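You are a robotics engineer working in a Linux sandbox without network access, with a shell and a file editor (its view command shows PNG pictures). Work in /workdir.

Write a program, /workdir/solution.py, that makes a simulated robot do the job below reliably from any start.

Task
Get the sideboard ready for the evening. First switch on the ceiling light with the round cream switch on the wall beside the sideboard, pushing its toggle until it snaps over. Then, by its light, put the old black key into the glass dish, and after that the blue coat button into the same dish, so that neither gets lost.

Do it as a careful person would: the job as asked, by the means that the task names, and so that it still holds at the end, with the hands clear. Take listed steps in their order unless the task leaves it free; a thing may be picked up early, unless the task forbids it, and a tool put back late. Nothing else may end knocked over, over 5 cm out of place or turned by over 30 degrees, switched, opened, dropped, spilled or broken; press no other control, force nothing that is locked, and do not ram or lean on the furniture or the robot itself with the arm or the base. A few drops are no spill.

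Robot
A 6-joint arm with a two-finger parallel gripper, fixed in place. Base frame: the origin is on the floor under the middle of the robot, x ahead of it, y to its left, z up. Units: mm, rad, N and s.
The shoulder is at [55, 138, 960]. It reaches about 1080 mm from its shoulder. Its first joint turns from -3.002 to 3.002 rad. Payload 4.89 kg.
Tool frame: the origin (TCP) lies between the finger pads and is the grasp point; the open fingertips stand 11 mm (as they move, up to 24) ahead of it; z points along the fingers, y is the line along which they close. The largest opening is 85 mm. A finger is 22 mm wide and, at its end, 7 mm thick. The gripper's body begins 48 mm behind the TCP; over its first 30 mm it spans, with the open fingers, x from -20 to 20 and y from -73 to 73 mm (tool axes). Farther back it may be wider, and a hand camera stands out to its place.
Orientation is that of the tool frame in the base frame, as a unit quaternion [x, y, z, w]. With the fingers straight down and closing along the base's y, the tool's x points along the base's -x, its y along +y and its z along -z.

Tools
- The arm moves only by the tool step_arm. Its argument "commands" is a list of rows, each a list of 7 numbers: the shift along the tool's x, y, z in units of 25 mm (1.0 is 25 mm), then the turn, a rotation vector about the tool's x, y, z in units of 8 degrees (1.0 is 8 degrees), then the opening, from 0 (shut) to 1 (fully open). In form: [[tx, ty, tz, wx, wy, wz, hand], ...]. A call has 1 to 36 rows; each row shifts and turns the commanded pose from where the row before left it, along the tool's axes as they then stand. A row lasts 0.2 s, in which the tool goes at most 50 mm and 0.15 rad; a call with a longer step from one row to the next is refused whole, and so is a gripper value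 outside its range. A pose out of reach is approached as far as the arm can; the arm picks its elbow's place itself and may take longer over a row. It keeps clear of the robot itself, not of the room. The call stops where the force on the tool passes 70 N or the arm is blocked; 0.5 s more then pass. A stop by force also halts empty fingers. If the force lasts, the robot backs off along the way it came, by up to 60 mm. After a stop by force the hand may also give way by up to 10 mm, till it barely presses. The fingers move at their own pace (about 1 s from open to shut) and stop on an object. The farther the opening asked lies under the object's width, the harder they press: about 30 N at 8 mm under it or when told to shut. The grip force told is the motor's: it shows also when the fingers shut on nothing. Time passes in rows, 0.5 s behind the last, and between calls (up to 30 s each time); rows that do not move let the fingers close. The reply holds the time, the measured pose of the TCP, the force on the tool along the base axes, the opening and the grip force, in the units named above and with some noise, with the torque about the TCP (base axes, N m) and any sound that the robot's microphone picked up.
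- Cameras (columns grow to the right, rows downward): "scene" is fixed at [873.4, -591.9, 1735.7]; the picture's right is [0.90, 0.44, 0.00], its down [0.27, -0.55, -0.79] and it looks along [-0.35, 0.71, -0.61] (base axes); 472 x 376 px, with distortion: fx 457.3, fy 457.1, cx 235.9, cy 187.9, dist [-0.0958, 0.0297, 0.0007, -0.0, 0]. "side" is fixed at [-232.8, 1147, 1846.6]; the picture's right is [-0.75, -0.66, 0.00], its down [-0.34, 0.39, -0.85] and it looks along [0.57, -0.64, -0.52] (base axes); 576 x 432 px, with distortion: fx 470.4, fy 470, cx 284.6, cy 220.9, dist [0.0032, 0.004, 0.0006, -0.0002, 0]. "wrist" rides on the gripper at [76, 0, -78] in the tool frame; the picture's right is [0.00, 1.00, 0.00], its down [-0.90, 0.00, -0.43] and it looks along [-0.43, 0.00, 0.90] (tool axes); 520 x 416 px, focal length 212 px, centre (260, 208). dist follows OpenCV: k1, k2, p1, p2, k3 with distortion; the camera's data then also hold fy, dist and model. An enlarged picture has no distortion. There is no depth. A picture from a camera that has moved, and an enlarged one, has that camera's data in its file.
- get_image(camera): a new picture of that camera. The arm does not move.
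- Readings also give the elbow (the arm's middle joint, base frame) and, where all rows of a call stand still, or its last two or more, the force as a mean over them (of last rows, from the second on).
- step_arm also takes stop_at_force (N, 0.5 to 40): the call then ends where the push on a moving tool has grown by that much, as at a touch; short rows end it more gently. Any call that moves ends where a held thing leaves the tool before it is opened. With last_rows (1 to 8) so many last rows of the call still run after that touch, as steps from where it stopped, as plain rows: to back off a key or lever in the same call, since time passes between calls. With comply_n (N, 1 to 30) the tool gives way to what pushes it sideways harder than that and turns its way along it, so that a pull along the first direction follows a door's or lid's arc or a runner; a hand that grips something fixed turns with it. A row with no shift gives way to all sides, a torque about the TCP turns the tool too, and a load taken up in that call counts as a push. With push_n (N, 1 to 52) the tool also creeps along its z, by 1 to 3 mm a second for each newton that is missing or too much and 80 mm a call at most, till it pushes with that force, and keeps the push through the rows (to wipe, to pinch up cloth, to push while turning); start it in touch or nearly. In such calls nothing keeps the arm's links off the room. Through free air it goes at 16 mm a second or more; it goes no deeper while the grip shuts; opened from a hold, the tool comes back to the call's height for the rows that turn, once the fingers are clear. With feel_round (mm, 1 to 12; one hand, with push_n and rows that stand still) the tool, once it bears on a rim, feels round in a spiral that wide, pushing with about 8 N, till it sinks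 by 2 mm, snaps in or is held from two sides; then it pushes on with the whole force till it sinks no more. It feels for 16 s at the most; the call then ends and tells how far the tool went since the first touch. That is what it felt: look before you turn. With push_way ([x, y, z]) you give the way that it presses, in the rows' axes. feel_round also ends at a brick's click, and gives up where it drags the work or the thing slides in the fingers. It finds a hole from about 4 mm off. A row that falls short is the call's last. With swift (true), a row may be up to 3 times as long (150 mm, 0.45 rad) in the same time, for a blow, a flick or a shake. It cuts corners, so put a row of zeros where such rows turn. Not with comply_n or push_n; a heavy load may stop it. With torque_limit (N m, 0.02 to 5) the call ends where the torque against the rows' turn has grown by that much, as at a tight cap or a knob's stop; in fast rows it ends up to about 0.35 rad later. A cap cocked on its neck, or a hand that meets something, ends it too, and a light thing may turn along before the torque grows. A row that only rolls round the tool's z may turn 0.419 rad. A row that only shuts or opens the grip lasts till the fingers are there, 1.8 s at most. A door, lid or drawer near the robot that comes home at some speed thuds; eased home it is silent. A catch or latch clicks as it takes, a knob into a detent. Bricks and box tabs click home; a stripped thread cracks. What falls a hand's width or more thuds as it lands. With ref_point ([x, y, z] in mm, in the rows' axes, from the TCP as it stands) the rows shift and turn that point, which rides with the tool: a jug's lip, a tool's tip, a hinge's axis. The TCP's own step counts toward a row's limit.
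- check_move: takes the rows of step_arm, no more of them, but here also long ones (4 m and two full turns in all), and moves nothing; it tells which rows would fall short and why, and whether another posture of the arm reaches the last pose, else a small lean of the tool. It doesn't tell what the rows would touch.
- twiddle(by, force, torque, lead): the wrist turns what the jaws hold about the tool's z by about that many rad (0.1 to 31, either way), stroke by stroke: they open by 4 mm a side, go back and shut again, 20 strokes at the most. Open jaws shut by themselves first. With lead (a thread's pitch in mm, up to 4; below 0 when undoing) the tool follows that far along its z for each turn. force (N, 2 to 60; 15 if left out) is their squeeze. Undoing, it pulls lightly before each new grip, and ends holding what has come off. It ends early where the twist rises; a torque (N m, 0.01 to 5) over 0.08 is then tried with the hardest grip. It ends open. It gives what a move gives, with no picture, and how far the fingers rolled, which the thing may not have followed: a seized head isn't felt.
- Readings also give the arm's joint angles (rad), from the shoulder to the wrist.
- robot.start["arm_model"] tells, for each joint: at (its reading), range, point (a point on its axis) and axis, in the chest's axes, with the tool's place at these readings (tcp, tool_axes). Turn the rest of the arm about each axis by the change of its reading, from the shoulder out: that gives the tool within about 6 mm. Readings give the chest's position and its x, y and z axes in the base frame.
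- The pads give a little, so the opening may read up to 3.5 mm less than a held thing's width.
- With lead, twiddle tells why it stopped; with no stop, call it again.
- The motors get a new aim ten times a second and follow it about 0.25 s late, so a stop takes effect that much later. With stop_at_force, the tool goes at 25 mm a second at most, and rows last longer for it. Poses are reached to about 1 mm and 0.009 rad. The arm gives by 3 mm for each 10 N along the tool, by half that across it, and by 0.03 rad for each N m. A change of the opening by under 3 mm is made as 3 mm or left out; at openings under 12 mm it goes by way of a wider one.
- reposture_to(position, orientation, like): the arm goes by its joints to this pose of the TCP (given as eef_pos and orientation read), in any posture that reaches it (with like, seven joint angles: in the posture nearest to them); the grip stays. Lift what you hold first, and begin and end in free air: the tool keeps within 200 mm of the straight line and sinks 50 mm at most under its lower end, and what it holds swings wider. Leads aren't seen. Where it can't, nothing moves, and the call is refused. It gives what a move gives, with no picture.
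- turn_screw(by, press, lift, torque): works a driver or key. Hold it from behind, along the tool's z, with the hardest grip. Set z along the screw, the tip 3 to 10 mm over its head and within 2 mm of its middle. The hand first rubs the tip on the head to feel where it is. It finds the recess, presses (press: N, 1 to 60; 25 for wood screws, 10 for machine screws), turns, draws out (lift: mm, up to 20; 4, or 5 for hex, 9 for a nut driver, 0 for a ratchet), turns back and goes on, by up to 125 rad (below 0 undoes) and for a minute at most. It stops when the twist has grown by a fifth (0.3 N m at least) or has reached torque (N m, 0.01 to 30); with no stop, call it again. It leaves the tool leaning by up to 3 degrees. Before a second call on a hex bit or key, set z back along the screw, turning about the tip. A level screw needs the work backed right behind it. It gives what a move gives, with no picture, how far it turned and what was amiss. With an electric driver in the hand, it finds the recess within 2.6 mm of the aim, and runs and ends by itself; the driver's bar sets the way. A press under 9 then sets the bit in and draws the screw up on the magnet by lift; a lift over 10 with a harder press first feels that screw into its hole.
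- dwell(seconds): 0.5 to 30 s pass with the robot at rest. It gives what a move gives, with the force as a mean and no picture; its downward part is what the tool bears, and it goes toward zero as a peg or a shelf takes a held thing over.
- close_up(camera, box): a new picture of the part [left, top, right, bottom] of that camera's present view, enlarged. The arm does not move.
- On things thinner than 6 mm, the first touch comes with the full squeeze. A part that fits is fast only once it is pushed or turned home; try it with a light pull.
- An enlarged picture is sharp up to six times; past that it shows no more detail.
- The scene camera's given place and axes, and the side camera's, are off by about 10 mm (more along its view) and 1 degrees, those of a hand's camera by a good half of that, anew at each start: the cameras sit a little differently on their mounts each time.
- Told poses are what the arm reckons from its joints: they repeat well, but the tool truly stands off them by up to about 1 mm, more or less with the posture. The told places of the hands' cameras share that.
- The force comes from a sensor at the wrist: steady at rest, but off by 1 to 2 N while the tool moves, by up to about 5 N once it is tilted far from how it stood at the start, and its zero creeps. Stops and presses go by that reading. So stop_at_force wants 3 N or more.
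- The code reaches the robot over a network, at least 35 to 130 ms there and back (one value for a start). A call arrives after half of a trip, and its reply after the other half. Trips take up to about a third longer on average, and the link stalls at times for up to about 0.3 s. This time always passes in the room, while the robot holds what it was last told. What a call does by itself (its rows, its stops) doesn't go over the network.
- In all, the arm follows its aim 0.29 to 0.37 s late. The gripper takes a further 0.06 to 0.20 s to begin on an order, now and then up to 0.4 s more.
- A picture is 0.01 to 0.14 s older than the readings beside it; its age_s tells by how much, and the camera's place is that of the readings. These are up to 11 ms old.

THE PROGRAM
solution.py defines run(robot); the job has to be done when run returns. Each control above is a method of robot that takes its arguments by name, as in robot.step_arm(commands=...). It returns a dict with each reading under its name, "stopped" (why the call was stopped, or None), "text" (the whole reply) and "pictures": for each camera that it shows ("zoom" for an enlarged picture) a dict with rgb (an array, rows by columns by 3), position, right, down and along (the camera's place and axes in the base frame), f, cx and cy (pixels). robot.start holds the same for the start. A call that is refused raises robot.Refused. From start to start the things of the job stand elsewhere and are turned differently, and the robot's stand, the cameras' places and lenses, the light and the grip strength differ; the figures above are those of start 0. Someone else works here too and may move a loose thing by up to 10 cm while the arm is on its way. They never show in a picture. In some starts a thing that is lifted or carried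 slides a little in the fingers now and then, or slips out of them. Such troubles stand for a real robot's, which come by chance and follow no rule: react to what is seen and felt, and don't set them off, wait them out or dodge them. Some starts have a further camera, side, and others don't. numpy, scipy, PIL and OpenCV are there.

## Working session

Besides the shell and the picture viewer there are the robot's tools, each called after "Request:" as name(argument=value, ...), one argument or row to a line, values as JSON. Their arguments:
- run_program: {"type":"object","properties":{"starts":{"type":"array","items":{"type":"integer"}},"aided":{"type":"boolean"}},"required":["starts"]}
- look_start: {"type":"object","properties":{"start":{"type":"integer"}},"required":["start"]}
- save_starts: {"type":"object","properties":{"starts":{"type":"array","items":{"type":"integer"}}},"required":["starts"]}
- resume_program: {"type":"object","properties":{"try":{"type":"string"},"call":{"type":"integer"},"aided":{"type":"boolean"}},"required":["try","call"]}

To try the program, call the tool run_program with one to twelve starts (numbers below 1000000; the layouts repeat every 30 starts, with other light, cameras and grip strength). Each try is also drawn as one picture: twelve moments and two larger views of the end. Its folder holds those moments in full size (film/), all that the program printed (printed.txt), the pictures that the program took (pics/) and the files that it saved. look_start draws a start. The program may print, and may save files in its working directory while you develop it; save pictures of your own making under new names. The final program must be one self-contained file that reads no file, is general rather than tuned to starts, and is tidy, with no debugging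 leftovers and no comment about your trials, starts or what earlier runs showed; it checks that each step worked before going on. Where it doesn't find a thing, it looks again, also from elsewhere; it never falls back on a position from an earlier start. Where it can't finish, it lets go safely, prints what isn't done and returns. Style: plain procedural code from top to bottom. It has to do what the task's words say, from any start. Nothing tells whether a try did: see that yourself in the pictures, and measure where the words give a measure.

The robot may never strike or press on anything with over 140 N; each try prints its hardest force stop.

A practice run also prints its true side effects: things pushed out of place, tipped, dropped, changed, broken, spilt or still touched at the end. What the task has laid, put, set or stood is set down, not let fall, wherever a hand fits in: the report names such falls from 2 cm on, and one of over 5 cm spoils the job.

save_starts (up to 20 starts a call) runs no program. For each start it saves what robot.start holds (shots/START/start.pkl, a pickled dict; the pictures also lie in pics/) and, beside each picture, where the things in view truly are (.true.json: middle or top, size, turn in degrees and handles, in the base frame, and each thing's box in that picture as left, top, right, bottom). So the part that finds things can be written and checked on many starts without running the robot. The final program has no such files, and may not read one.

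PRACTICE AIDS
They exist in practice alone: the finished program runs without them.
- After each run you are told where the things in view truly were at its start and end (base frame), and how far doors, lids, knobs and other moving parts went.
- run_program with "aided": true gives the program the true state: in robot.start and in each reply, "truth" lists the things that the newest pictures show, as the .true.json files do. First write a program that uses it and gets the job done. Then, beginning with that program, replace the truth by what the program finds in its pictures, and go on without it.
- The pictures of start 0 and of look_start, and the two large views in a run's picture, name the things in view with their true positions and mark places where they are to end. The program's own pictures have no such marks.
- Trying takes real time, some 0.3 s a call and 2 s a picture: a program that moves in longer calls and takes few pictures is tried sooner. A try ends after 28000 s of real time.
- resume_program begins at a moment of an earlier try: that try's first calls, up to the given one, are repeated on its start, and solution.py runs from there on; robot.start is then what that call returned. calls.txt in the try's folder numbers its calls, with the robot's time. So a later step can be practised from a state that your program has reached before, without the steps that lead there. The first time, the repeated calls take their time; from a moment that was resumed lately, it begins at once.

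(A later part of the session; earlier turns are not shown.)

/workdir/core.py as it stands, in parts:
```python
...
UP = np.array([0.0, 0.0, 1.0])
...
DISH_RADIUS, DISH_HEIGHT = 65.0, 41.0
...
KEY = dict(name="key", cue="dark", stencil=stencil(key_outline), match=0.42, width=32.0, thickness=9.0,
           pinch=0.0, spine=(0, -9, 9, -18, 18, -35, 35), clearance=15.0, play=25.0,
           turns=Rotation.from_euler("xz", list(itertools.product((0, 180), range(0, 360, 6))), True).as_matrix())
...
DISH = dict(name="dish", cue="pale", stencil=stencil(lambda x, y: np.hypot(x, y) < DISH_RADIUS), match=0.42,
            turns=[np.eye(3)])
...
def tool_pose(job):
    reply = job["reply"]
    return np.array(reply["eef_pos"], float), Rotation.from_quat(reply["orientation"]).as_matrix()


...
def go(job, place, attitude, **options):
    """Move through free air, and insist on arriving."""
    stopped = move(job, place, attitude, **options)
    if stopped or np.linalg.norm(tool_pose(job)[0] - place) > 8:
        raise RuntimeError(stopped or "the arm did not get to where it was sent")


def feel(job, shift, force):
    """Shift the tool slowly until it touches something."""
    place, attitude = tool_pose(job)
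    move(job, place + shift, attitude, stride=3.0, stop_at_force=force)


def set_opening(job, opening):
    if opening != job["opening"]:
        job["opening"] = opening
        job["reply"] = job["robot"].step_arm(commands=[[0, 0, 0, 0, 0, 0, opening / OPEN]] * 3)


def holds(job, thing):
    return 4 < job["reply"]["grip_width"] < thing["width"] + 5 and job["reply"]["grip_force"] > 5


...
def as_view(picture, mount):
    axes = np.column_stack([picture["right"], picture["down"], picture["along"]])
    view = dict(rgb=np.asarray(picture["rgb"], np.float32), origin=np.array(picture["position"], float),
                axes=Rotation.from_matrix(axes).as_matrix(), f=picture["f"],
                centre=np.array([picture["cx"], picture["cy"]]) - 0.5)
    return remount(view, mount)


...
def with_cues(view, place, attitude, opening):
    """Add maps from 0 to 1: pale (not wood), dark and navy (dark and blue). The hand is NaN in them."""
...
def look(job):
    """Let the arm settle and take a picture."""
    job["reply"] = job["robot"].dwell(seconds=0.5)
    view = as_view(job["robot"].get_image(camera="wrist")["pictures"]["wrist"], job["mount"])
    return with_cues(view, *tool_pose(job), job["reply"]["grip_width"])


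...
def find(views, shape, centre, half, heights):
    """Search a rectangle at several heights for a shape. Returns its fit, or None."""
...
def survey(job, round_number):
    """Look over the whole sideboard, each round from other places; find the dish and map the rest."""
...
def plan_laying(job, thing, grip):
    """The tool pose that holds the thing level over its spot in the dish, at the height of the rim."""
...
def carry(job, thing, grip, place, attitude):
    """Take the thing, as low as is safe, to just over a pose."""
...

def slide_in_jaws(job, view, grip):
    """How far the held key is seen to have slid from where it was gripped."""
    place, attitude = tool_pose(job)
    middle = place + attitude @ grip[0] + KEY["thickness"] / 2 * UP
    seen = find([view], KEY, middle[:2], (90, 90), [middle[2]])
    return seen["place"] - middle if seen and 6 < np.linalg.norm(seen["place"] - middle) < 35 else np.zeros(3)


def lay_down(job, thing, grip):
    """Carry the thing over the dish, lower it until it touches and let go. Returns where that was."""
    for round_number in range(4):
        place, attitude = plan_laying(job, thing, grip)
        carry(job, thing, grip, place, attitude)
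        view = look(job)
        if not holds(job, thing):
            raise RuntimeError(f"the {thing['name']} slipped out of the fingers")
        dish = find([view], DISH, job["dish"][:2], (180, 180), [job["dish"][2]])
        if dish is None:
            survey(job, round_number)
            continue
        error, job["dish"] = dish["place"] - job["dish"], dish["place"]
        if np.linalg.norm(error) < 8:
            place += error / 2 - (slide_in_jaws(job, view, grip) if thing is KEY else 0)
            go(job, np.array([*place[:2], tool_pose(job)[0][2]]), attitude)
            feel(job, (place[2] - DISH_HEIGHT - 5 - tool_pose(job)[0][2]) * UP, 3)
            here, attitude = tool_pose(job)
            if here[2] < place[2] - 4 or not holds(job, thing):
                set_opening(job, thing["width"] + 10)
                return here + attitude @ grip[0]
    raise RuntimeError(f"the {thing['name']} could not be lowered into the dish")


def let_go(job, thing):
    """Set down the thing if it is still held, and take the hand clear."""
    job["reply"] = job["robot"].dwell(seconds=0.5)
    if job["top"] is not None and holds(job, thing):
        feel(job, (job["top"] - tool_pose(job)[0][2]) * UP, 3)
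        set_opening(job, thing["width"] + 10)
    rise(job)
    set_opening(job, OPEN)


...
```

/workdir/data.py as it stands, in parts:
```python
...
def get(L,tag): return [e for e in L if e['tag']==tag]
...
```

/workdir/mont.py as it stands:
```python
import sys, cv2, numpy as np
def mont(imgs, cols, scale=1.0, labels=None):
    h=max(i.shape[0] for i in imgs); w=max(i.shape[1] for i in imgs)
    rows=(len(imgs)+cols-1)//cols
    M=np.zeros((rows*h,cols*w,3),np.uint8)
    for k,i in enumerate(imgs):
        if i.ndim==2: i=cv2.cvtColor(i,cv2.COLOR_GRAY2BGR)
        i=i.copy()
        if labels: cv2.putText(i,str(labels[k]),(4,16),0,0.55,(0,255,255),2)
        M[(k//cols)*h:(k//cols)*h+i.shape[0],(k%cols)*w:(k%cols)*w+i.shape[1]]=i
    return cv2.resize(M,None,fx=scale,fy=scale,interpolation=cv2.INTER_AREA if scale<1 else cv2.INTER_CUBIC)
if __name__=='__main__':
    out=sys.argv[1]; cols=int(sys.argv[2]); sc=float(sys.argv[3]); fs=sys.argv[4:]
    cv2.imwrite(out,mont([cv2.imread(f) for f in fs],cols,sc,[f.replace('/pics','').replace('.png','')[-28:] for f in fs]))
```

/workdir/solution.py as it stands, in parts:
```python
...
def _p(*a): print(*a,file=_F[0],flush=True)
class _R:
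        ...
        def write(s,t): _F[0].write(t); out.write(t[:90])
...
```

```bash
cd /workdir; cp core.py solution.py; for s in 1025 1029; do echo == $s; n=$(grep -n "could not be lowered" runs/040_start$s/log.txt | cut -d: -f1); sed -n "$((n-48)),$((n+4))p" runs/040_start$s/log.txt | cut -c1-170; done
```

```text
== 1025
FIND dish None 4 0.73 [599.4 284.3 888.2] yaw 0 tilt 0 ERR [-0.6  0.3 -2.8] -110.0 0
MAP top 847.2 [(16.0, 1734), (160.0, 811)]
BOARD [397.4   3.8] [849.4 823.8]
FIND key 9.0 4 0.63 [465.2 505.2 851.1] yaw -106 tilt 1 ERR [ 1.2  0.2 -3.4] -107.0 0
  176 locate/inspect 262.8 [ 486.8  453.4 1033.3] w 84.8 0.1 F [0.2, 0.4, -0.1]  
  179 locate/inspect 265.2 [ 443.1  556.  1031.9] w 84.8 0.1 F [-0.2, 0.0, 0.1]  
FIND key 9.0 2 0.69 [464.4 505.5 851.5] yaw -106 tilt 2 ERR [ 0.4  0.5 -3. ] -107.0 0
GRIP [464.4 505.5 868.6] z [-0.  0.] swivel 22
GRIP [464.4 505.5 868.6] z [-0.  0.] swivel 22
  182 pick_up/set_opening 269.2 [ 443.3  555.5 1032. ] w 48.1 0.0 F [-0.3, -0.1, 0.6]  
  183 pick_up/come_down 272.2 [ 464.2  506.2 1032.6] w 48.1 0.1 F [-0.2, 0.2, 0.2]  
  184 pick_up/come_down 275.9 [464.1 505.3 956.9] w 48.1 0.1 F [-0.3, -0.2, 0.4]  
  185 pick_up/come_down 278.5 [464.9 505.3 908.6] w 48.1 0.1 F [-0.6, 0.0, 1.5]  
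FIND key 9.0 1 0.73 [464.3 505.7 851.7] yaw -106 tilt 2 ERR [ 0.3  0.7 -2.8] -107.0 0
GRIP [464.3 505.7 868.6] z [-0.  0.] swivel 22
  188 put_in_dish/pick_up 281.1 [463.7 505.1 888.8] w 48.1 0.1 F [-0.3, 0.4, 0.6]  
  189 pick_up/feel 283.4 [463.7 505.4 870.8] w 48.1 0.2 F [-0.4, -0.1, 1.4] row 8: the force on the tool changed by 
  190 pick_up/set_opening 285.2 [464.5 505.2 872.5] w 32.0 21.6 F [0.8, 0.1, 5.5]  
  191 put_in_dish/pick_up 286.1 [463.4 505.1 878.5] w 32.0 21.5 F [-0.7, 0.2, -0.4]  
INHAND [-0.5 -0.  21.6] 1.507039639432781
  192 lay_down/carry 287.6 [463.4 506.  929.1] w 32.0 21.4 F [-0.3, 0.4, -0.7]  
  193 lay_down/carry 290.5 [599.  283.9 930.1] w 32.0 21.7 F [-0.5, 0.3, 0.4]  
FIND dish None 1 0.61 [599.6 283.1 888.2] yaw 0 tilt 0 ERR [-0.4 -0.9 -2.8] -110.0 0
FIND key 9.0 1 0.8 [593.6 279.2 913.4] yaw -141 tilt 0 ERR [-5.4 -4.8  3.9] -141.0 2
SLIDE [-6.3 -5.3  0. ]
  196 put_in_dish/lay_down 292.6 [605.8 288.6 930.4] w 32.0 22.0 F [-0.5, -0.1, -0.1]  
  197 lay_down/feel 294.8 [605.5 288.9 914.5] w 32.0 21.5 F [-0.2, 0.1, -0.7] row 8: the force on the tool changed by 
  198 lay_down/carry 295.6 [605.5 288.8 930.3] w 32.0 21.9 F [0.1, 0.4, -0.3]  
  199 lay_down/carry 296.5 [598.4 282.4 928.3] w 32.0 21.6 F [0.4, -0.2, 0.0]  
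FIND dish None 1 0.59 [599.6 282.7 888.2] yaw 0 tilt 0 ERR [-0.4 -1.3 -2.8] -110.0 0
FIND key 9.0 1 0.83 [593.3 279.  911.3] yaw -146 tilt 0 ERR [-5.7 -4.   3.8] -147.0 3
SLIDE [-6.  -4.1  0. ]
  202 put_in_dish/lay_down 298.7 [604.9 286.3 928.4] w 32.0 21.6 F [-1.0, -0.2, 0.3]  
  203 lay_down/feel 300.7 [604.9 286.6 914.2] w 32.0 21.8 F [-0.1, 0.2, 0.7] row 7: the force on the tool changed by 
  204 lay_down/carry 301.6 [604.9 286.4 929. ] w 32.0 22.0 F [-0.3, 0.2, -0.2]  
  205 lay_down/carry 302.4 [598.3 281.8 929.1] w 32.0 22.5 F [-0.4, -0.2, -0.5]  
FIND dish None 1 0.58 [599.6 283.  888.2] yaw 0 tilt 0 ERR [-0.4 -1.  -2.8] -110.0 0
FIND key 9.0 1 0.83 [592.6 278.6 911.8] yaw -150 tilt 0 ERR [-5.4 -3.4  3.3] -150.0 3
SLIDE [-6.5 -3.9  0. ]
  208 put_in_dish/lay_down 304.6 [604.8 285.7 928.8] w 32.0 21.7 F [0.1, -0.3, 0.4]  
  209 lay_down/feel 306.8 [605.8 286.  913.4] w 32.0 21.9 F [-0.3, 0.1, -0.2] row 8: the force on the tool changed by 
  210 lay_down/carry 307.8 [604.9 286.  929. ] w 32.0 21.7 F [-0.2, 0.3, -0.2]  
  211 lay_down/carry 308.7 [599.  282.3 928.7] w 32.0 22.3 F [-0.2, 0.4, -0.1]  
FIND dish None 1 0.59 [599.5 283.2 888.2] yaw 0 tilt 0 ERR [-0.5 -0.8 -2.8] -110.0 0
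FIND key 9.0 1 0.85 [594.2 279.6 911.8] yaw -151 tilt 0 ERR [-4.8 -3.4  3.3] -151.0 4
SLIDE [-5.7 -3.1  0. ]
  214 put_in_dish/lay_down 310.9 [604.4 285.6 928.7] w 32.0 22.1 F [-0.3, 0.2, 0.1]  
  215 lay_down/feel 313.0 [604.8 285.9 912.2] w 32.0 21.7 F [-0.1, 0.0, -0.2] row 8: the force on the tool changed by 
Trying again: the key could not be lowered into the dish.
  217 let_go/feel 315.2 [605.2 285.8 911.4] w 32.0 21.9 F [-0.2, 0.3, -0.8] row 3: the force on the tool changed by 
  218 let_go/set_opening 316.8 [604.3 285.8 911.4] w 41.9 0.0 F [-0.1, -0.2, 0.1]  
  219 let_go/rise 317.9 [603.6 285.7 955. ] w 41.9 0.0 F [-0.6, -0.1, 0.0]  
  220 let_go/rise 319.4 [ 577.1  286.3 1034. ] w 41.9 0.1 F [-0.2, 0.0, 0.0]  
== 1029
FIND dish None 4 0.72 [566.1 319.  887.9] yaw 0 tilt 0 ERR [ 0.1  1.  -3.1] 170.0 0
MAP top 846.9 [(20.0, 1623), (160.0, 878)]
BOARD [351.3  53.7] [803.3 881.7]
FIND key 9.0 4 0.61 [448.  772.2 851.3] yaw -81 tilt -1 ERR [ 1.   1.2 -3.2] -81.0 0
  141 locate/inspect 204.7 [ 494.3  748.3 1034.5] w 85.2 0.1 F [-0.1, 0.2, 0.1]  
  144 locate/inspect 207.2 [ 398.8  797.1 1031.3] w 85.2 0.1 F [-0.1, 0.1, -0.1]  
FIND key 9.0 2 0.64 [446.3 771.6 852.2] yaw -81 tilt 0 ERR [-0.7  0.6 -2.3] -81.0 0
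GRIP [446.3 771.6 869.1] z [-0.  0.] swivel 36
GRIP [446.3 771.6 869.1] z [-0.  0.] swivel 36
  147 pick_up/set_opening 211.3 [ 398.9  797.1 1031.2] w 48.4 0.0 F [0.2, -0.3, 0.0]  
  148 pick_up/come_down 213.0 [ 446.3  771.5 1032.3] w 48.4 0.1 F [-0.6, 0.5, 0.3]  
  149 pick_up/come_down 216.8 [446.2 771.5 957.1] w 48.4 0.0 F [0.1, 0.1, 0.6]  
  150 pick_up/come_down 219.4 [446.1 771.4 908.9] w 48.4 0.1 F [-0.1, 0.2, 0.4]  
FIND key 9.0 1 0.65 [446.5 770.6 852.2] yaw -81 tilt 0 ERR [-0.5 -0.4 -2.3] -81.0 0
GRIP [446.5 770.6 869.1] z [-0.  0.] swivel 36
  153 put_in_dish/pick_up 222.1 [446.9 770.3 889.4] w 48.4 0.0 F [0.2, 0.4, 0.5]  
  154 pick_up/feel 224.4 [447.  771.  870.4] w 48.4 0.1 F [0.4, 0.6, 1.1] row 9: the force on the tool changed by 
  155 pick_up/set_opening 226.3 [446.7 771.2 872.5] w 31.9 42.1 F [-0.7, 0.0, 4.1]  
  156 put_in_dish/pick_up 227.2 [446.8 770.3 877.8] w 31.9 42.0 F [-0.4, 0.1, -0.9]  
INHAND [ 0.3  0.  21.4] 0.05707238784972424
  157 lay_down/carry 228.8 [446.9 770.4 929.2] w 31.9 41.9 F [0.2, -0.3, -0.6]  
  158 lay_down/carry 233.3 [565.8 319.2 926.1] w 31.9 41.9 F [-0.2, 1.0, -0.3]  
FIND dish None 1 0.63 [565.5 317.6 887.9] yaw 0 tilt 0 ERR [-0.5 -0.4 -3.1] 170.0 0
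FIND key 9.0 1 0.82 [561.1 314.6 909. ] yaw -130 tilt 0 ERR [-3.9 -5.4  2.5] -130.0 0
SLIDE [-4.5 -4.7  0. ]
  161 put_in_dish/lay_down 235.6 [570.7 322.9 926.3] w 31.9 42.1 F [-0.5, 0.2, -0.2]  
  162 lay_down/feel 237.3 [571.3 323.  915.3] w 31.9 42.2 F [0.0, 0.2, 1.0] row 6: the force on the tool changed by 
  163 lay_down/carry 238.3 [570.4 323.1 928.5] w 31.9 42.1 F [0.2, 0.1, -1.1]  
  164 lay_down/carry 239.4 [565.8 317.8 928.5] w 31.9 41.9 F [0.2, 0.3, -0.5]  
FIND dish None 1 0.64 [565.5 317.8 887.9] yaw 0 tilt 0 ERR [-0.5 -0.2 -3.1] 170.0 0
FIND key 9.0 1 0.81 [560.5 313.8 911.4] yaw -139 tilt 0 ERR [-4.5 -4.2  2.9] -139.0 0
SLIDE [-5.1 -3.9  0. ]
  167 put_in_dish/lay_down 241.6 [571.  321.4 928.2] w 31.9 41.7 F [-0.3, -0.1, -0.4]  
  168 lay_down/feel 243.6 [571.6 321.4 915.2] w 31.9 41.2 F [-0.5, -0.1, 1.7] row 7: the force on the tool changed by 
  169 lay_down/carry 244.6 [570.8 321.5 928.5] w 31.9 41.7 F [-0.1, -0.3, -0.8]  
  170 lay_down/carry 245.5 [566.1 318.3 928.7] w 31.9 41.3 F [0.3, 0.3, -0.2]  
FIND dish None 1 0.64 [565.3 317.6 887.9] yaw 0 tilt 0 ERR [-0.7 -0.4 -3.1] 170.0 0
FIND key 9.0 1 0.81 [560.4 314.3 911.7] yaw -144 tilt 0 ERR [-4.6 -3.7  3.2] -143.0 0
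SLIDE [-5.5 -3.6  0. ]
  173 put_in_dish/lay_down 247.7 [570.3 321.6 928.2] w 31.9 42.0 F [-0.3, 0.0, -0.1]  
  174 lay_down/feel 249.6 [570.9 321.8 915.4] w 31.9 41.4 F [-0.1, -0.1, 1.2] row 7: the force on the tool changed by 
  175 lay_down/carry 250.6 [570.6 321.6 928.6] w 31.9 41.9 F [0.1, 0.3, -1.1]  
  176 lay_down/carry 251.4 [565.5 318.1 928.7] w 31.9 42.2 F [0.4, 0.2, -0.1]  
FIND dish None 1 0.63 [565.5 317.8 887.9] yaw 0 tilt 0 ERR [-0.5 -0.2 -3.1] 170.0 0
FIND key 9.0 1 0.8 [559.7 314.8 911.6] yaw -146 tilt 0 ERR [-5.3 -4.2  3.1] -146.0 1
SLIDE [-5.5 -3.2  0. ]
  179 put_in_dish/lay_down 253.7 [570.8 320.7 928.3] w 31.9 41.8 F [-0.1, 0.0, -0.1]  
  180 lay_down/feel 255.6 [571.1 320.8 915.3] w 31.9 41.7 F [-0.3, -0.3, 1.2] row 6: the force on the tool changed by 
Trying again: the key could not be lowered into the dish.
  182 let_go/feel 257.7 [571.5 321.  915.2] w 31.9 41.5 F [0.1, 0.6, 0.5] row 3: the force on the tool changed by 
  183 let_go/set_opening 259.4 [571.5 321.  915.3] w 41.5 0.1 F [0.1, 0.3, 0.0]  
  184 let_go/rise 260.5 [570.9 320.9 954.1] w 41.5 0.1 F [0.0, 0.1, -0.6]  
  185 let_go/rise 262.1 [ 526.4  320.9 1033.7] w 41.5 0.0 F [-0.1, 0.2, 0.1]  
```

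```bash
cd /workdir; cat data.py | head -30; cat > t29.py <<'E'
import pickle,glob,numpy as np,core
from core import *
np.set_printoptions(precision=1,suppress=True,linewidth=200)
out=[]
for f in sorted(glob.glob('runs/*/log.pkl')):
    try: L=pickle.load(open(f,'rb'))
    except Exception as e: continue
    for e in L:
        if 'lay_down' in e.get('tag','') and e.get('mount') is not None and 'r' in e and 28<e['r']['grip_width']<36 and 'old key' in e['truth']:
            t=e['truth']['old key']; p=np.array(e['r']['eef_pos']); 
            if np.linalg.norm(np.array(t['centre'])-p)<50: out.append((f,e))
print(len(out)); pickle.dump(out,open('v/held.pkl','wb'))
print(out[-1][1]['truth']['old key'])
E
python t29.py; grep -h "SLIDE" runs/*/log.txt | sort | uniq -c | sort -rn | head -40
```

```text
import pickle, glob, numpy as np, cv2
from scipy.spatial.transform import Rotation as Rot
from mont import mont
np.set_printoptions(precision=2,suppress=True,linewidth=200)
def logs(pat='runs/00[89]_start*/log.pkl'):
    out={}
    for f in sorted(glob.glob(pat)): out[f.split('/')[1]]=pickle.load(open(f,'rb'))
    return out
def get(L,tag): return [e for e in L if e['tag']==tag]
def bgr(e): return np.ascontiguousarray(e['pic']['rgb'][...,::-1])
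52
{'name': 'old key', 'centre': [565.0, 319.0, 908.0], 'size': [107.0, 32.0, 9.0], 'yaw': -146.0, 'tilt': 1, 'foot_top_z': [904.0, 913.0]}
     21 SLIDE [0. 0. 0.]
      1 SLIDE [-6.5 -3.9  0. ]
      1 SLIDE [-6.3 -5.3  0. ]
      1 SLIDE [-6.  -4.1  0. ]
      1 SLIDE [-5.7 -3.1  0. ]
      1 SLIDE [-5.5 -3.6  0. ]
      1 SLIDE [-5.5 -3.2  0. ]
      1 SLIDE [-5.5 -2.4  0. ]
      1 SLIDE [-5.1 -3.9  0. ]
      1 SLIDE [-4.5 -4.7  0. ]
```

```bash
cd /workdir; cat > t30.py <<'E'
import pickle,numpy as np,core,sys
from core import *
np.set_printoptions(precision=1,suppress=True,linewidth=200)
H=pickle.load(open('v/held.pkl','rb'))
for f,e in H:
    job=dict(reply=e['r'],mount=e['mount']); place,att=tool_pose(job)
    view=with_cues(as_view(e['pic'],e['mount']),place,att,e['r']['grip_width'])
    t=e['truth']['old key']; c=np.array(t['centre'])+[0,0,.5]
    loc=att.T@(c-place)
    r=[]
    for dz in (0,3):
        s=find([view],KEY,c[:2],(90,90),[c[2]+dz])
        r.append(None if s is None else (round(float(s['score']),2),(att.T@(s['place']-c))[:2]))
    ax=np.array([np.cos(np.radians(t['yaw'])),np.sin(np.radians(t['yaw'])),0])
    print(f[5:-8],e['n'],'true in tool',loc,'tilt',t['tilt'],'dir',round(float(ax@att[:,0]),1),r)
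E
python t30.py
```

```text
012_start1 91 true in tool [ 2.4 -0.1 19.1] tilt 1 dir 1.0 [(0.85, array([-0., -0.])), (0.79, array([ 3.4, -0. ]))]
012_start2 63 true in tool [ 0.6 -0.1 19.3] tilt 1 dir 1.0 [(0.89, array([1.4, 0. ])), (0.84, array([5.2, 0.1]))]
013_start0 63 true in tool [ 1.2  0.6 18.4] tilt 0 dir 1.0 [(0.89, array([ 1.6, -0.8])), (0.82, array([ 4.7, -1. ]))]
013_start3 95 true in tool [-0.2  0.2 23. ] tilt 0 dir -1.0 [(0.88, array([ 1.5, -0.7])), (0.8, array([ 2.8, -0.7]))]
013_start4 63 true in tool [-1.6  0.4 18.6] tilt 0 dir -1.0 [(0.87, array([ 3.1, -0.6])), (0.79, array([ 4.7, -0.7]))]
013_start5 63 true in tool [-0.4 -0.2 22.5] tilt 0 dir 1.0 [(0.9, array([ 0.7, -0.5])), (0.83, array([ 3.6, -0.5]))]
013_start6 63 true in tool [-0.2  0.5 19.7] tilt 1 dir 1.0 [(0.91, array([ 1.3, -0.7])), (0.85, array([ 4.8, -0.7]))]
013_start7 63 true in tool [-0.2  0.7 17.9] tilt 1 dir 1.0 [(0.88, array([ 1.5, -0.9])), (0.82, array([ 4.9, -0.9]))]
013_start8 63 true in tool [-0.1  0.2 18.4] tilt 1 dir 1.0 [(0.88, array([4. , 0.3])), (0.8, array([7.5, 0.2]))]
013_start9 63 true in tool [ 1.4  0.6 18.8] tilt 0 dir 1.0 [(0.88, array([2.6, 0.2])), (0.8, array([5.7, 0.2]))]
014_start10 63 true in tool [-0.  -0.5 19.7] tilt 1 dir 1.0 [(0.87, array([2.8, 0.7])), (0.8, array([5.5, 0.9]))]
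014_start11 63 true in tool [-8.2 -0.2 23.4] tilt 2 dir 1.0 [(0.76, array([6.1, 0.3])), (0.67, array([10.4,  0.4]))]
014_start12 63 true in tool [ 1.  -0.1 19.2] tilt 1 dir -1.0 [(0.88, array([0.6, 0.3])), (0.85, array([2.3, 0.4]))]
014_start13 63 true in tool [ 0.6  0.3 19.5] tilt 1 dir -1.0 [(0.89, array([0.9, 0.6])), (0.83, array([2.4, 0.4]))]
014_start14 91 true in tool [ 0.3 -0.1 20.8] tilt 1 dir 1.0 [(0.87, array([3. , 0.3])), (0.79, array([6.4, 0.1]))]
014_start15 63 true in tool [ 1.2  1.4 19.7] tilt 1 dir 1.0 [(0.9, array([-0. , -1.3])), (0.85, array([ 3.4, -1.3]))]
014_start16 95 true in tool [-9.4 -0.6 22.2] tilt 1 dir 1.0 [(0.8, array([5.8, 0.9])), (0.71, array([10.4,  1. ]))]
014_start17 63 true in tool [ 1.8  0.4 18.8] tilt 1 dir 1.0 [(0.87, array([ 2.8, -0.1])), (0.78, array([ 6.2, -0.1]))]
014_start18 79 true in tool [-2.  -0.3 19.2] tilt 2 dir -1.0 [(0.85, array([2.3, 0.6])), (0.79, array([4.3, 0.6]))]
014_start19 63 true in tool [-0.7  1.6 19.1] tilt 1 dir -1.0 [(0.89, array([ 0.9, -1.8])), (0.82, array([ 2.3, -1.7]))]
015_start20 158 true in tool [ 0.7 -0.  18.6] tilt 0 dir 1.0 [(0.88, array([ 3.6, -0. ])), (0.8, array([ 7.1, -0.1]))]
015_start24 127 true in tool [ 1.3 -0.6 19.6] tilt 1 dir -1.0 [(0.9, array([0.2, 0.2])), (0.84, array([1.5, 0.3]))]
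015_start26 159 true in tool [ 0.3  0.6 20.4] tilt 0 dir 1.0 [(0.87, array([ 2.9, -0.5])), (0.8, array([ 6. , -0.4]))]
015_start29 130 true in tool [ 1.3  0.3 18.9] tilt 0 dir 1.0 [(0.85, array([ 1.3, -0.5])), (0.78, array([ 4.4, -0.6]))]
028_start23 135 true in tool [ 9.8 -0.3 17.7] tilt 1 dir 1.0 [(0.88, array([ 2.4, -0. ])), (0.81, array([ 5.9, -0.3]))]
028_start24 133 true in tool [ 0.5 -0.3 19.3] tilt 1 dir -1.0 [(0.89, array([0.6, 0.4])), (0.83, array([1.9, 0.5]))]
028_start27 181 true in tool [-0.2  0.1 18.7] tilt 179 dir 1.0 [(0.87, array([3.7, 0.6])), (0.8, array([7. , 0.5]))]
032_start23 89 true in tool [-9.1 -0.4 19. ] tilt 0 dir 1.0 [(0.85, array([ 3.4, -0. ])), (0.77, array([ 7.4, -0.3]))]
033_start41 133 true in tool [ 1.3 -0.6 10.2] tilt 6 dir 1.0 [(0.89, array([0.4, 0.3])), (0.84, array([3.8, 0.3]))]
033_start42 173 true in tool [ 0.7 -0.3 18.2] tilt 1 dir -1.0 [(0.8, array([1.2, 0.2])), (0.74, array([2.6, 0. ]))]
033_start43 180 true in tool [ 0.2 -0.1 18.5] tilt 1 dir 1.0 [(0.89, array([1.8, 0.2])), (0.83, array([5.1, 0.2]))]
033_start44 163 true in tool [16.9 -0.4 23.7] tilt 175 dir 1.0 [(0.81, array([0.1, 0.5])), (0.8, array([2.5, 0.6]))]
033_start45 135 true in tool [ 0.6 -0.1  7.4] tilt 0 dir 1.0 [(0.87, array([ 2.1, -0.1])), (0.8, array([5.9, 0.1]))]
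033_start46 163 true in tool [-9.4  0.3 18.4] tilt 1 dir 1.0 [(0.89, array([2.4, 0. ])), (0.82, array([6.5, 0.2]))]
033_start47 135 true in tool [ 0.7 -0.6 18.8] tilt 180 dir 1.0 [(0.86, array([ 3. , -0.3])), (0.78, array([ 6.4, -0.3]))]
034_start48 170 true in tool [ 0.  -0.   9.7] tilt 2 dir -0.9 [(0.74, array([3. , 0.2])), (0.58, array([5.3, 0. ]))]
034_start49 228 true in tool [ 0.   0.5 18.4] tilt 0 dir -1.0 [(0.83, array([ 2. , -0.2])), (0.74, array([ 3.6, -0.2]))]
034_start52 199 true in tool [-17.3   0.   19.3] tilt 167 dir 1.0 [(0.75, array([2.1, 0.1])), (0.68, array([6.3, 0. ]))]
034_start56 199 true in tool [ 0.1 -0.5 18.3] tilt 0 dir 1.0 [(0.87, array([2.1, 0.1])), (0.81, array([5.4, 0. ]))]
034_start59 240 true in tool [ 0.2  0.1 18.8] tilt 1 dir 1.0 [(0.7, array([3.6, 0.5])), (0.62, array([7.2, 0.4]))]
034_start60 199 true in tool [ 0.5  0.  18.6] tilt 1 dir 1.0 [(0.87, array([3.5, 0.1])), (0.79, array([6.9, 0.1]))]
034_start60 205 true in tool [ 0.3  0.2 17.5] tilt 1 dir 1.0 [(0.85, array([4.2, 0.2])), (0.77, array([7.7, 0.2]))]
034_start61 198 true in tool [19.6  0.7 24.7] tilt 177 dir 1.0 [(0.86, array([ 1.4, -0.3])), (0.79, array([ 3.9, -0.3]))]
034_start62 245 true in tool [-17.8   0.9  23.9] tilt 4 dir 1.0 [(0.83, array([4.3, 0.1])), (0.74, array([8.1, 0.2]))]
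040_start1025 195 true in tool [ 0.6  0.1 20.9] tilt 2 dir 1.0 [(0.89, array([ 2.8, -0.1])), (0.82, array([ 6.2, -0.3]))]
040_start1025 201 true in tool [-0.2  0.1 20.8] tilt 3 dir 1.0 [(0.9, array([ 2.8, -0. ])), (0.85, array([ 6.2, -0.2]))]
040_start1025 207 true in tool [ 0.7  0.2 20.3] tilt 3 dir 1.0 [(0.89, array([ 2.6, -0.1])), (0.84, array([ 5.7, -0.3]))]
040_start1025 213 true in tool [ 0.1  0.7 20.3] tilt 4 dir 1.0 [(0.89, array([ 2.3, -0.6])), (0.85, array([ 5.1, -0.7]))]
040_start1029 160 true in tool [ 0.1  1.  19.4] tilt 0 dir 1.0 [(0.88, array([ 3.6, -0.4])), (0.8, array([ 6.9, -0.5]))]
040_start1029 166 true in tool [ 0.6  0.6 19.8] tilt 0 dir 1.0 [(0.88, array([ 2.8, -0.1])), (0.81, array([ 6.2, -0.2]))]
040_start1029 172 true in tool [ 0.9  0.6 20.1] tilt 0 dir 1.0 [(0.88, array([ 2.3, -0.2])), (0.81, array([ 5.5, -0.2]))]
040_start1029 178 true in tool [-0.   0.9 20. ] tilt 1 dir 1.0 [(0.88, array([ 3.4, -0.4])), (0.81, array([ 6.7, -0.4]))]
```

```bash
cd /workdir; cat > t31.py <<'E'
import pickle,numpy as np,core,sys,re
from core import *
np.set_printoptions(precision=1,suppress=True,linewidth=200)
H=pickle.load(open('v/held.pkl','rb')); E=[]
for f,e in H:
    if f<'runs/028': continue
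    g=None
    for line in open(f.replace('log.pkl','log.txt')):
        m=re.match(r'\s+(\d+) ',line)
        if m and int(m[1])>e['n']: break
        if line.startswith('INHAND'): g=np.array(re.search(r'\[(.*)\]',line)[1].split(),float)
    job=dict(reply=e['r'],mount=e['mount']); place,att=tool_pose(job)
    view=with_cues(as_view(e['pic'],e['mount']),place,att,e['r']['grip_width'])
    t=e['truth']['old key']; c=np.array(t['centre'])
    r=[]
    for dz in (4.5,0,-1):
        mid=place+att@g+dz*UP
        s=find([view],KEY,mid[:2],(90,90),[mid[2]])
        r.append((att.T@((s['place']-c)*[1,1,0]))[0])
    E.append(r)
    print(f[5:-8],e['n'],'grip',g,'true-assumed',att.T@(c-place-att@g),np.array(r))
E=np.array(E); print(E.mean(0),E.std(0),abs(E).max(0))
E
python t31.py
```

```text
028_start23 135 grip [ 9.3  0.  22.8] true-assumed [ 0.5 -0.3 -4.6] [ 2.  -2.4 -3.4]
028_start24 133 grip [-0.3  0.  23.3] true-assumed [ 0.8 -0.3 -3.5] [ 0.9 -1.2 -2. ]
028_start27 181 grip [ 0.4 -0.  23.5] true-assumed [-0.6  0.1 -4.3] [ 3.4 -0.8 -1.7]
032_start23 89 grip [-8.9 -0.  23.5] true-assumed [-0.2 -0.4 -4. ] [ 3.4 -1.8 -2.8]
033_start41 133 grip [ 0.2 -0.  15.5] true-assumed [ 1.1 -0.6 -4.8] [-0.1 -3.7 -4.3]
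033_start42 173 grip [ 0.   0.  21.5] true-assumed [ 0.7 -0.3 -2.8] [ 1.7 -0.6 -1. ]
033_start43 180 grip [ 0.3 -0.  21.5] true-assumed [-0.1 -0.1 -2.5] [ 3.4 -1.2 -2.1]
033_start44 163 grip [17.7 -0.  24.3] true-assumed [-0.8 -0.4 -0.1] [ 3.3 -0.1 -0.8]
033_start45 135 grip [-0.4  0.  14.9] true-assumed [ 1.  -0.1 -7. ] [-0.7 -5.8 -7. ]
033_start46 163 grip [-8.4 -0.  21.5] true-assumed [-1.   0.3 -2.6] [ 4.2 -0.5 -1.5]
033_start47 135 grip [ 0.7  0.  21.8] true-assumed [-0.  -0.6 -2.5] [ 4.8 -0.2 -1. ]
034_start48 170 grip [ 0.   0.  15.6] true-assumed [ 0.2 -0.  -5.5] [ 2.5 -2.6 -3.8]
034_start49 228 grip [ 0.1  0.  21.5] true-assumed [-0.1  0.5 -2.6] [ 2.8  0.3 -0.3]
034_start52 199 grip [-16.9   0.   27. ] true-assumed [-0.3  0.  -7.2] [-2.  -7.7 -8.2]
034_start56 199 grip [-0.2 -0.  21.4] true-assumed [ 0.3 -0.4 -2.6] [ 3.5 -0.8 -1.5]
034_start59 240 grip [ 0.  -0.  21.6] true-assumed [ 0.2  0.1 -2.3] [ 5.6  0.4 -0.7]
034_start60 199 grip [-0.1 -0.  21.4] true-assumed [ 0.6  0.  -2.3] [ 5.5  0.7 -0.3]
034_start60 205 grip [-0.1 -0.  21.4] true-assumed [ 0.4  0.2 -3.4] [ 5.1  0.2 -0.8]
034_start61 198 grip [17.4 -0.  28.1] true-assumed [ 2.1  0.7 -2.9] [ 1.6 -1.1 -1.5]
034_start62 245 grip [-17.7   0.   27.8] true-assumed [-0.   0.9 -3.4] [ 5.1 -0.5 -1.8]
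040_start1025 195 grip [-0.5 -0.  21.6] true-assumed [ 1.1  0.2 -0.2] [7.2 2.  0.9]
040_start1025 201 grip [-0.5 -0.  21.6] true-assumed [ 0.3  0.1 -0.3] [7.  2.3 1.4]
040_start1025 207 grip [-0.5 -0.  21.6] true-assumed [ 1.2  0.2 -0.8] [6.  1.4 0.6]
040_start1025 213 grip [-0.5 -0.  21.6] true-assumed [ 0.6  0.7 -0.8] [5.9 1.4 0.3]
040_start1029 160 grip [ 0.3  0.  21.4] true-assumed [-0.2  1.  -1.5] [6.7 1.5 0.7]
040_start1029 166 grip [ 0.3  0.  21.4] true-assumed [ 0.3  0.6 -1.1] [6.2 1.  0.4]
040_start1029 172 grip [ 0.3  0.  21.4] true-assumed [ 0.6  0.6 -0.8] [6.  0.7 0. ]
040_start1029 178 grip [ 0.3  0.  21.4] true-assumed [-0.3  0.9 -0.9] [6.6 1.7 0.9]
[ 3.8 -0.6 -1.5] [2.4 2.2 2.2] [7.2 7.7 8.2]
```

```bash
cd /workdir; cp core.py core_v4.py; python - <<'E'
s=open('core.py').read()
i=s.index('def slide_in_jaws'); j=s.index('def let_go')
s=s[:i]+'''def slide_in_jaws(job, view, grip):
    """How far the held key is seen to have slid from where it was gripped."""
    place, attitude = tool_pose(job)
    gripped = place + attitude @ grip[0]
    seen = find([view], KEY, gripped[:2], (90, 90), [gripped[2]])
    return seen["place"] - gripped if seen and 5 < np.linalg.norm(seen["place"] - gripped) < 35 else np.zeros(3)


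def bring_over_dish(job, thing, grip):
    """Carry the thing until it is seen to hang over its spot in the dish. Returns the pose for laying it."""
    for round_number in range(4):
        place, attitude = plan_laying(job, thing, grip)
        carry(job, thing, grip, place, attitude)
        view = look(job)
        if not holds(job, thing):
            raise RuntimeError(f"the {thing['name']} slipped out of the fingers")
        dish = find([view], DISH, job["dish"][:2], (180, 180), [job["dish"][2]])
        if dish is None:
            survey(job, round_number)
            continue
        error, job["dish"] = dish["place"] - job["dish"], dish["place"]
        if np.linalg.norm(error) < 8:
            return place + error / 2 - (slide_in_jaws(job, view, grip) if thing is KEY else 0), attitude
    raise RuntimeError("the dish is not seen under the hand")


def lay_down(job, thing, grip):
    """Lower the thing into the dish until it touches, and let go. Returns where that was."""
    for nudge in (0, 6, -6, 12, -12):  # along the thing, for when an end of it meets the rim
        place, attitude = bring_over_dish(job, thing, grip)
        place += nudge * attitude @ grip[1][:, 0]
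        go(job, np.array([*place[:2], tool_pose(job)[0][2]]), attitude)
        feel(job, (place[2] - DISH_HEIGHT - 5 - tool_pose(job)[0][2]) * UP, 3)
        here, attitude = tool_pose(job)
        if here[2] < place[2] - 4 or not holds(job, thing):
            set_opening(job, thing["width"] + 10)
            return here + attitude @ grip[0]
    raise RuntimeError(f"the {thing['name']} could not be lowered into the dish")


'''+s[j:]
open('core.py','w').write(s)
E
cat > bias.txt <<'E'

_sj=slide_in_jaws
def slide_in_jaws(job,view,grip):
    r=_sj(job,view,grip)
    sign=1 if int(job['switch'][1]//50)%2 else -1
    _p('BIAS',sign)
    return r+sign*8*tool_pose(job)[1][:,0]*[1,1,0]
E
cat core.py harness.txt bias.txt > solution.py; python -c "import solution"
```

```text
(no output)
```

Request:
run_program(
  starts=[1020,1022,1025,1026],
  aided=true,
)

```text
start 1020: the program ran to its end; ended at 277 s after 208 calls; force stops 0; side effects: none; picture: runs/041_start1020/film.png
truly, at the start (base frame, mm): kitchen light switch middle [884.0, -200.0, 1257.0], turned to 0.0 degrees (shut 0.0, open 48.0); old key middle [521.0, 690.0, 854.0], turned -97.0 degrees; glass dish middle [642.0, 303.0, 870.0], turned -77.0 degrees; coat button middle [580.0, 145.0, 852.0], turned 131.0 degrees
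truly, at the end (base frame, mm): kitchen light switch middle [884.0, -200.0, 1243.0], turned to 48.0 degrees (shut 0.0, open 48.0); old key middle [628.0, 304.0, 878.0], turned -164.0 degrees; glass dish middle [641.0, 306.0, 870.0], turned -79.0 degrees; coat button middle [629.0, 328.0, 857.0], turned 86.0 degrees; book middle [655.0, 532.0, 858.0], turned -20.0 degrees; right sideboard drawer middle [629.0, 232.0, 721.0], slid to 0.0 (shut 0.0, open 274.0); Timbres drawer middle [820.0, 455.0, 1341.0], slid to 0.0 (shut 0.0, open 107.0); Bouchons drawer middle [820.0, 305.0, 1341.0], slid to 0.0 (shut 0.0, open 107.0); left sideboard drawer middle [628.0, 608.0, 721.0], slid to 0.0 (shut 0.0, open 274.0); enamel jug middle [700.0, 750.0, 920.0], turned -180.0 degrees; Boutons drawer middle [820.0, 605.0, 1341.0], slid to 0.0 (shut 0.0, open 107.0); Graines drawer middle [820.0, 155.0, 1341.0], slid to 0.0 (shut 0.0, open 107.0)
truly, parts that move: kitchen light switch turns from 0 (shut) to 48 (open) degrees: 0 at the start, 0 to 48 on the way, 48 at the end; Graines drawer slides from 0 (shut) to 107 (open) mm: 0 at the start, 0 to 0 on the way, 0 at the end; Bouchons drawer slides from 0 (shut) to 107 (open) mm: 0 at the start, 0 to 0 on the way, 0 at the end; right sideboard drawer slides from 0 (shut) to 274 (open) mm: 0 at the start, 0 to 0 on the way, 0 at the end; Timbres drawer slides from 0 (shut) to 107 (open) mm: 0 at the start, 0 to 0 on the way, 0 at the end; Boutons drawer slides from 0 (shut) to 107 (open) mm: 0 at the start, 0 to 0 on the way, 0 at the end; left sideboard drawer slides from 0 (shut) to 274 (open) mm: 0 at the start, 0 to 0 on the way, 0 at the end
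Trying again: stopped in row 4: the held thing left the tool; the commanded pose is now th
Trying again: stopped in row 1: the held thing left the tool; the commanded pose is now th
Trying again: stopped in row 3: the held thing left the tool; the commanded pose is now th
Done: the light is on, and the key and the button lie in the dish.

start 1022: the program ran to its end; ended at 155 s after 117 calls; force stops 0; side effects: none; picture: runs/041_start1022/film.png
truly, at the start (base frame, mm): kitchen light switch middle [834.0, -150.0, 1257.0], turned to 0.0 degrees (shut 0.0, open 48.0); old key middle [505.0, 714.0, 854.0], turned 170.0 degrees; glass dish middle [593.0, 322.0, 870.0], turned -5.0 degrees; coat button middle [599.0, 180.0, 852.0], turned 114.0 degrees; Graines drawer middle [770.0, 205.0, 1341.0], slid to 0.0 (shut 0.0, open 107.0); clay pot middle [790.0, 230.0, 1457.0], turned -90.0 degrees
truly, at the end (base frame, mm): kitchen light switch middle [834.0, -150.0, 1243.0], turned to 48.0 degrees (shut 0.0, open 48.0); old key middle [595.0, 323.0, 877.0], turned -166.0 degrees; glass dish middle [595.0, 324.0, 870.0], turned -5.0 degrees; coat button middle [585.0, 346.0, 857.0], turned -167.0 degrees; book middle [578.0, 530.0, 858.0], turned -20.0 degrees; Bouchons drawer middle [770.0, 355.0, 1341.0], slid to 0.0 (shut 0.0, open 107.0); Timbres drawer middle [770.0, 505.0, 1341.0], slid to 0.0 (shut 0.0, open 107.0); Graines drawer middle [770.0, 205.0, 1341.0], slid to 0.0 (shut 0.0, open 107.0); enamel jug middle [650.0, 800.0, 920.0], turned -180.0 degrees
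truly, parts that move: kitchen light switch turns from 0 (shut) to 48 (open) degrees: 0 at the start, 0 to 48 on the way, 48 at the end; Graines drawer slides from 0 (shut) to 107 (open) mm: 0 at the start, 0 to 0 on the way, 0 at the end; Bouchons drawer slides from 0 (shut) to 107 (open) mm: 0 at the start, 0 to 0 on the way, 0 at the end; Timbres drawer slides from 0 (shut) to 107 (open) mm: 0 at the start, 0 to 0 on the way, 0 at the end; Boutons drawer slides from 0 (shut) to 107 (open) mm: 0 at the start, 0 to 0 on the way, 0 at the end
Done: the light is on, and the key and the button lie in the dish.

start 1025: the program ran to its end; ended at 154 s after 117 calls; force stops 0; side effects: none; picture: runs/041_start1025/film.png
truly, at the start (base frame, mm): kitchen light switch middle [834.0, -200.0, 1257.0], turned to 0.0 degrees (shut 0.0, open 48.0); old key middle [430.0, 674.0, 854.0], turned -35.0 degrees; glass dish middle [600.0, 284.0, 870.0], turned -110.0 degrees; coat button middle [589.0, 131.0, 852.0], turned 42.0 degrees
truly, at the end (base frame, mm): kitchen light switch middle [834.0, -200.0, 1243.0], turned to 48.0 degrees (shut 0.0, open 48.0); old key middle [600.0, 284.0, 877.0], turned -133.0 degrees; glass dish middle [600.0, 283.0, 870.0], turned -112.0 degrees; coat button middle [619.0, 267.0, 857.0], turned -16.0 degrees; book middle [605.0, 496.0, 858.0], turned -20.0 degrees; right sideboard drawer middle [579.0, 232.0, 721.0], slid to 0.0 (shut 0.0, open 274.0); Bouchons drawer middle [770.0, 305.0, 1341.0], slid to 0.0 (shut 0.0, open 107.0); Timbres drawer middle [770.0, 455.0, 1341.0], slid to 0.0 (shut 0.0, open 107.0); Graines drawer middle [770.0, 155.0, 1341.0], slid to 0.0 (shut 0.0, open 107.0);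 left sideboard drawer middle [578.0, 608.0, 721.0], slid to 0.0 (shut 0.0, open 274.0)
truly, parts that move: kitchen light switch turns from 0 (shut) to 48 (open) degrees: 0 at the start, 0 to 48 on the way, 48 at the end; Graines drawer slides from 0 (shut) to 107 (open) mm: 0 at the start, 0 to 0 on the way, 0 at the end; Bouchons drawer slides from 0 (shut) to 107 (open) mm: 0 at the start, 0 to 0 on the way, 0 at the end; right sideboard drawer slides from 0 (shut) to 274 (open) mm: 0 at the start, 0 to 0 on the way, 0 at the end; Timbres drawer slides from 0 (shut) to 107 (open) mm: 0 at the start, 0 to 0 on the way, 0 at the end; Boutons drawer slides from 0 (shut) to 107 (open) mm: 0 at the start, 0 to 0 on the way, 0 at the end; left sideboard drawer slides from 0 (shut) to 274 (open) mm: 0 at the start, 0 to 0 on the way, 0 at the end
Done: the light is on, and the key and the button lie in the dish.

start 1026: the program ran to its end; ended at 159 s after 117 calls; force stops 0; side effects: none; picture: runs/041_start1026/film.png
truly, at the start (base frame, mm): kitchen light switch middle [834.0, -150.0, 1257.0], turned to 0.0 degrees (shut 0.0, open 48.0); old key middle [475.0, 755.0, 854.0], turned -91.0 degrees; glass dish middle [545.0, 329.0, 870.0], turned 8.0 degrees; coat button middle [564.0, 177.0, 852.0], turned 48.0 degrees
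truly, at the end (base frame, mm): kitchen light switch middle [834.0, -150.0, 1243.0], turned to 48.0 degrees (shut 0.0, open 48.0); old key middle [545.0, 330.0, 877.0], turned -139.0 degrees; glass dish middle [545.0, 328.0, 870.0], turned 7.0 degrees; coat button middle [562.0, 309.0, 857.0], turned -27.0 degrees; book middle [605.0, 567.0, 858.0], turned -20.0 degrees; right sideboard drawer middle [579.0, 282.0, 721.0], slid to 0.0 (shut 0.0, open 274.0); Bouchons drawer middle [770.0, 355.0, 1341.0], slid to 0.0 (shut 0.0, open 107.0); Graines drawer middle [770.0, 205.0, 1341.0], slid to 0.0 (shut 0.0, open 107.0); Timbres drawer middle [770.0, 505.0, 1341.0], slid to 0.0 (shut 0.0, open 107.0); left sideboard drawer middle [578.0, 658.0, 721.0], slid to 0.0 (shut 0.0, open 274.0)
truly, parts that move: kitchen light switch turns from 0 (shut) to 48 (open) degrees: 0 at the start, 0 to 48 on the way, 48 at the end; Graines drawer slides from 0 (shut) to 107 (open) mm: 0 at the start, 0 to 0 on the way, 0 at the end; Bouchons drawer slides from 0 (shut) to 107 (open) mm: 0 at the start, 0 to 0 on the way, 0 at the end; right sideboard drawer slides from 0 (shut) to 274 (open) mm: 0 at the start, 0 to 0 on the way, 0 at the end; Timbres drawer slides from 0 (shut) to 107 (open) mm: 0 at the start, 0 to 0 on the way, 0 at the end; Boutons drawer slides from 0 (shut) to 107 (open) mm: 0 at the start, 0 to 0 on the way, 0 at the end; left sideboard drawer slides from 0 (shut) to 274 (open) mm: 0 at the start, 0 to 0 on the way, 0 at the end
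Done: the light is on, and the key and the button lie in the dish.
```

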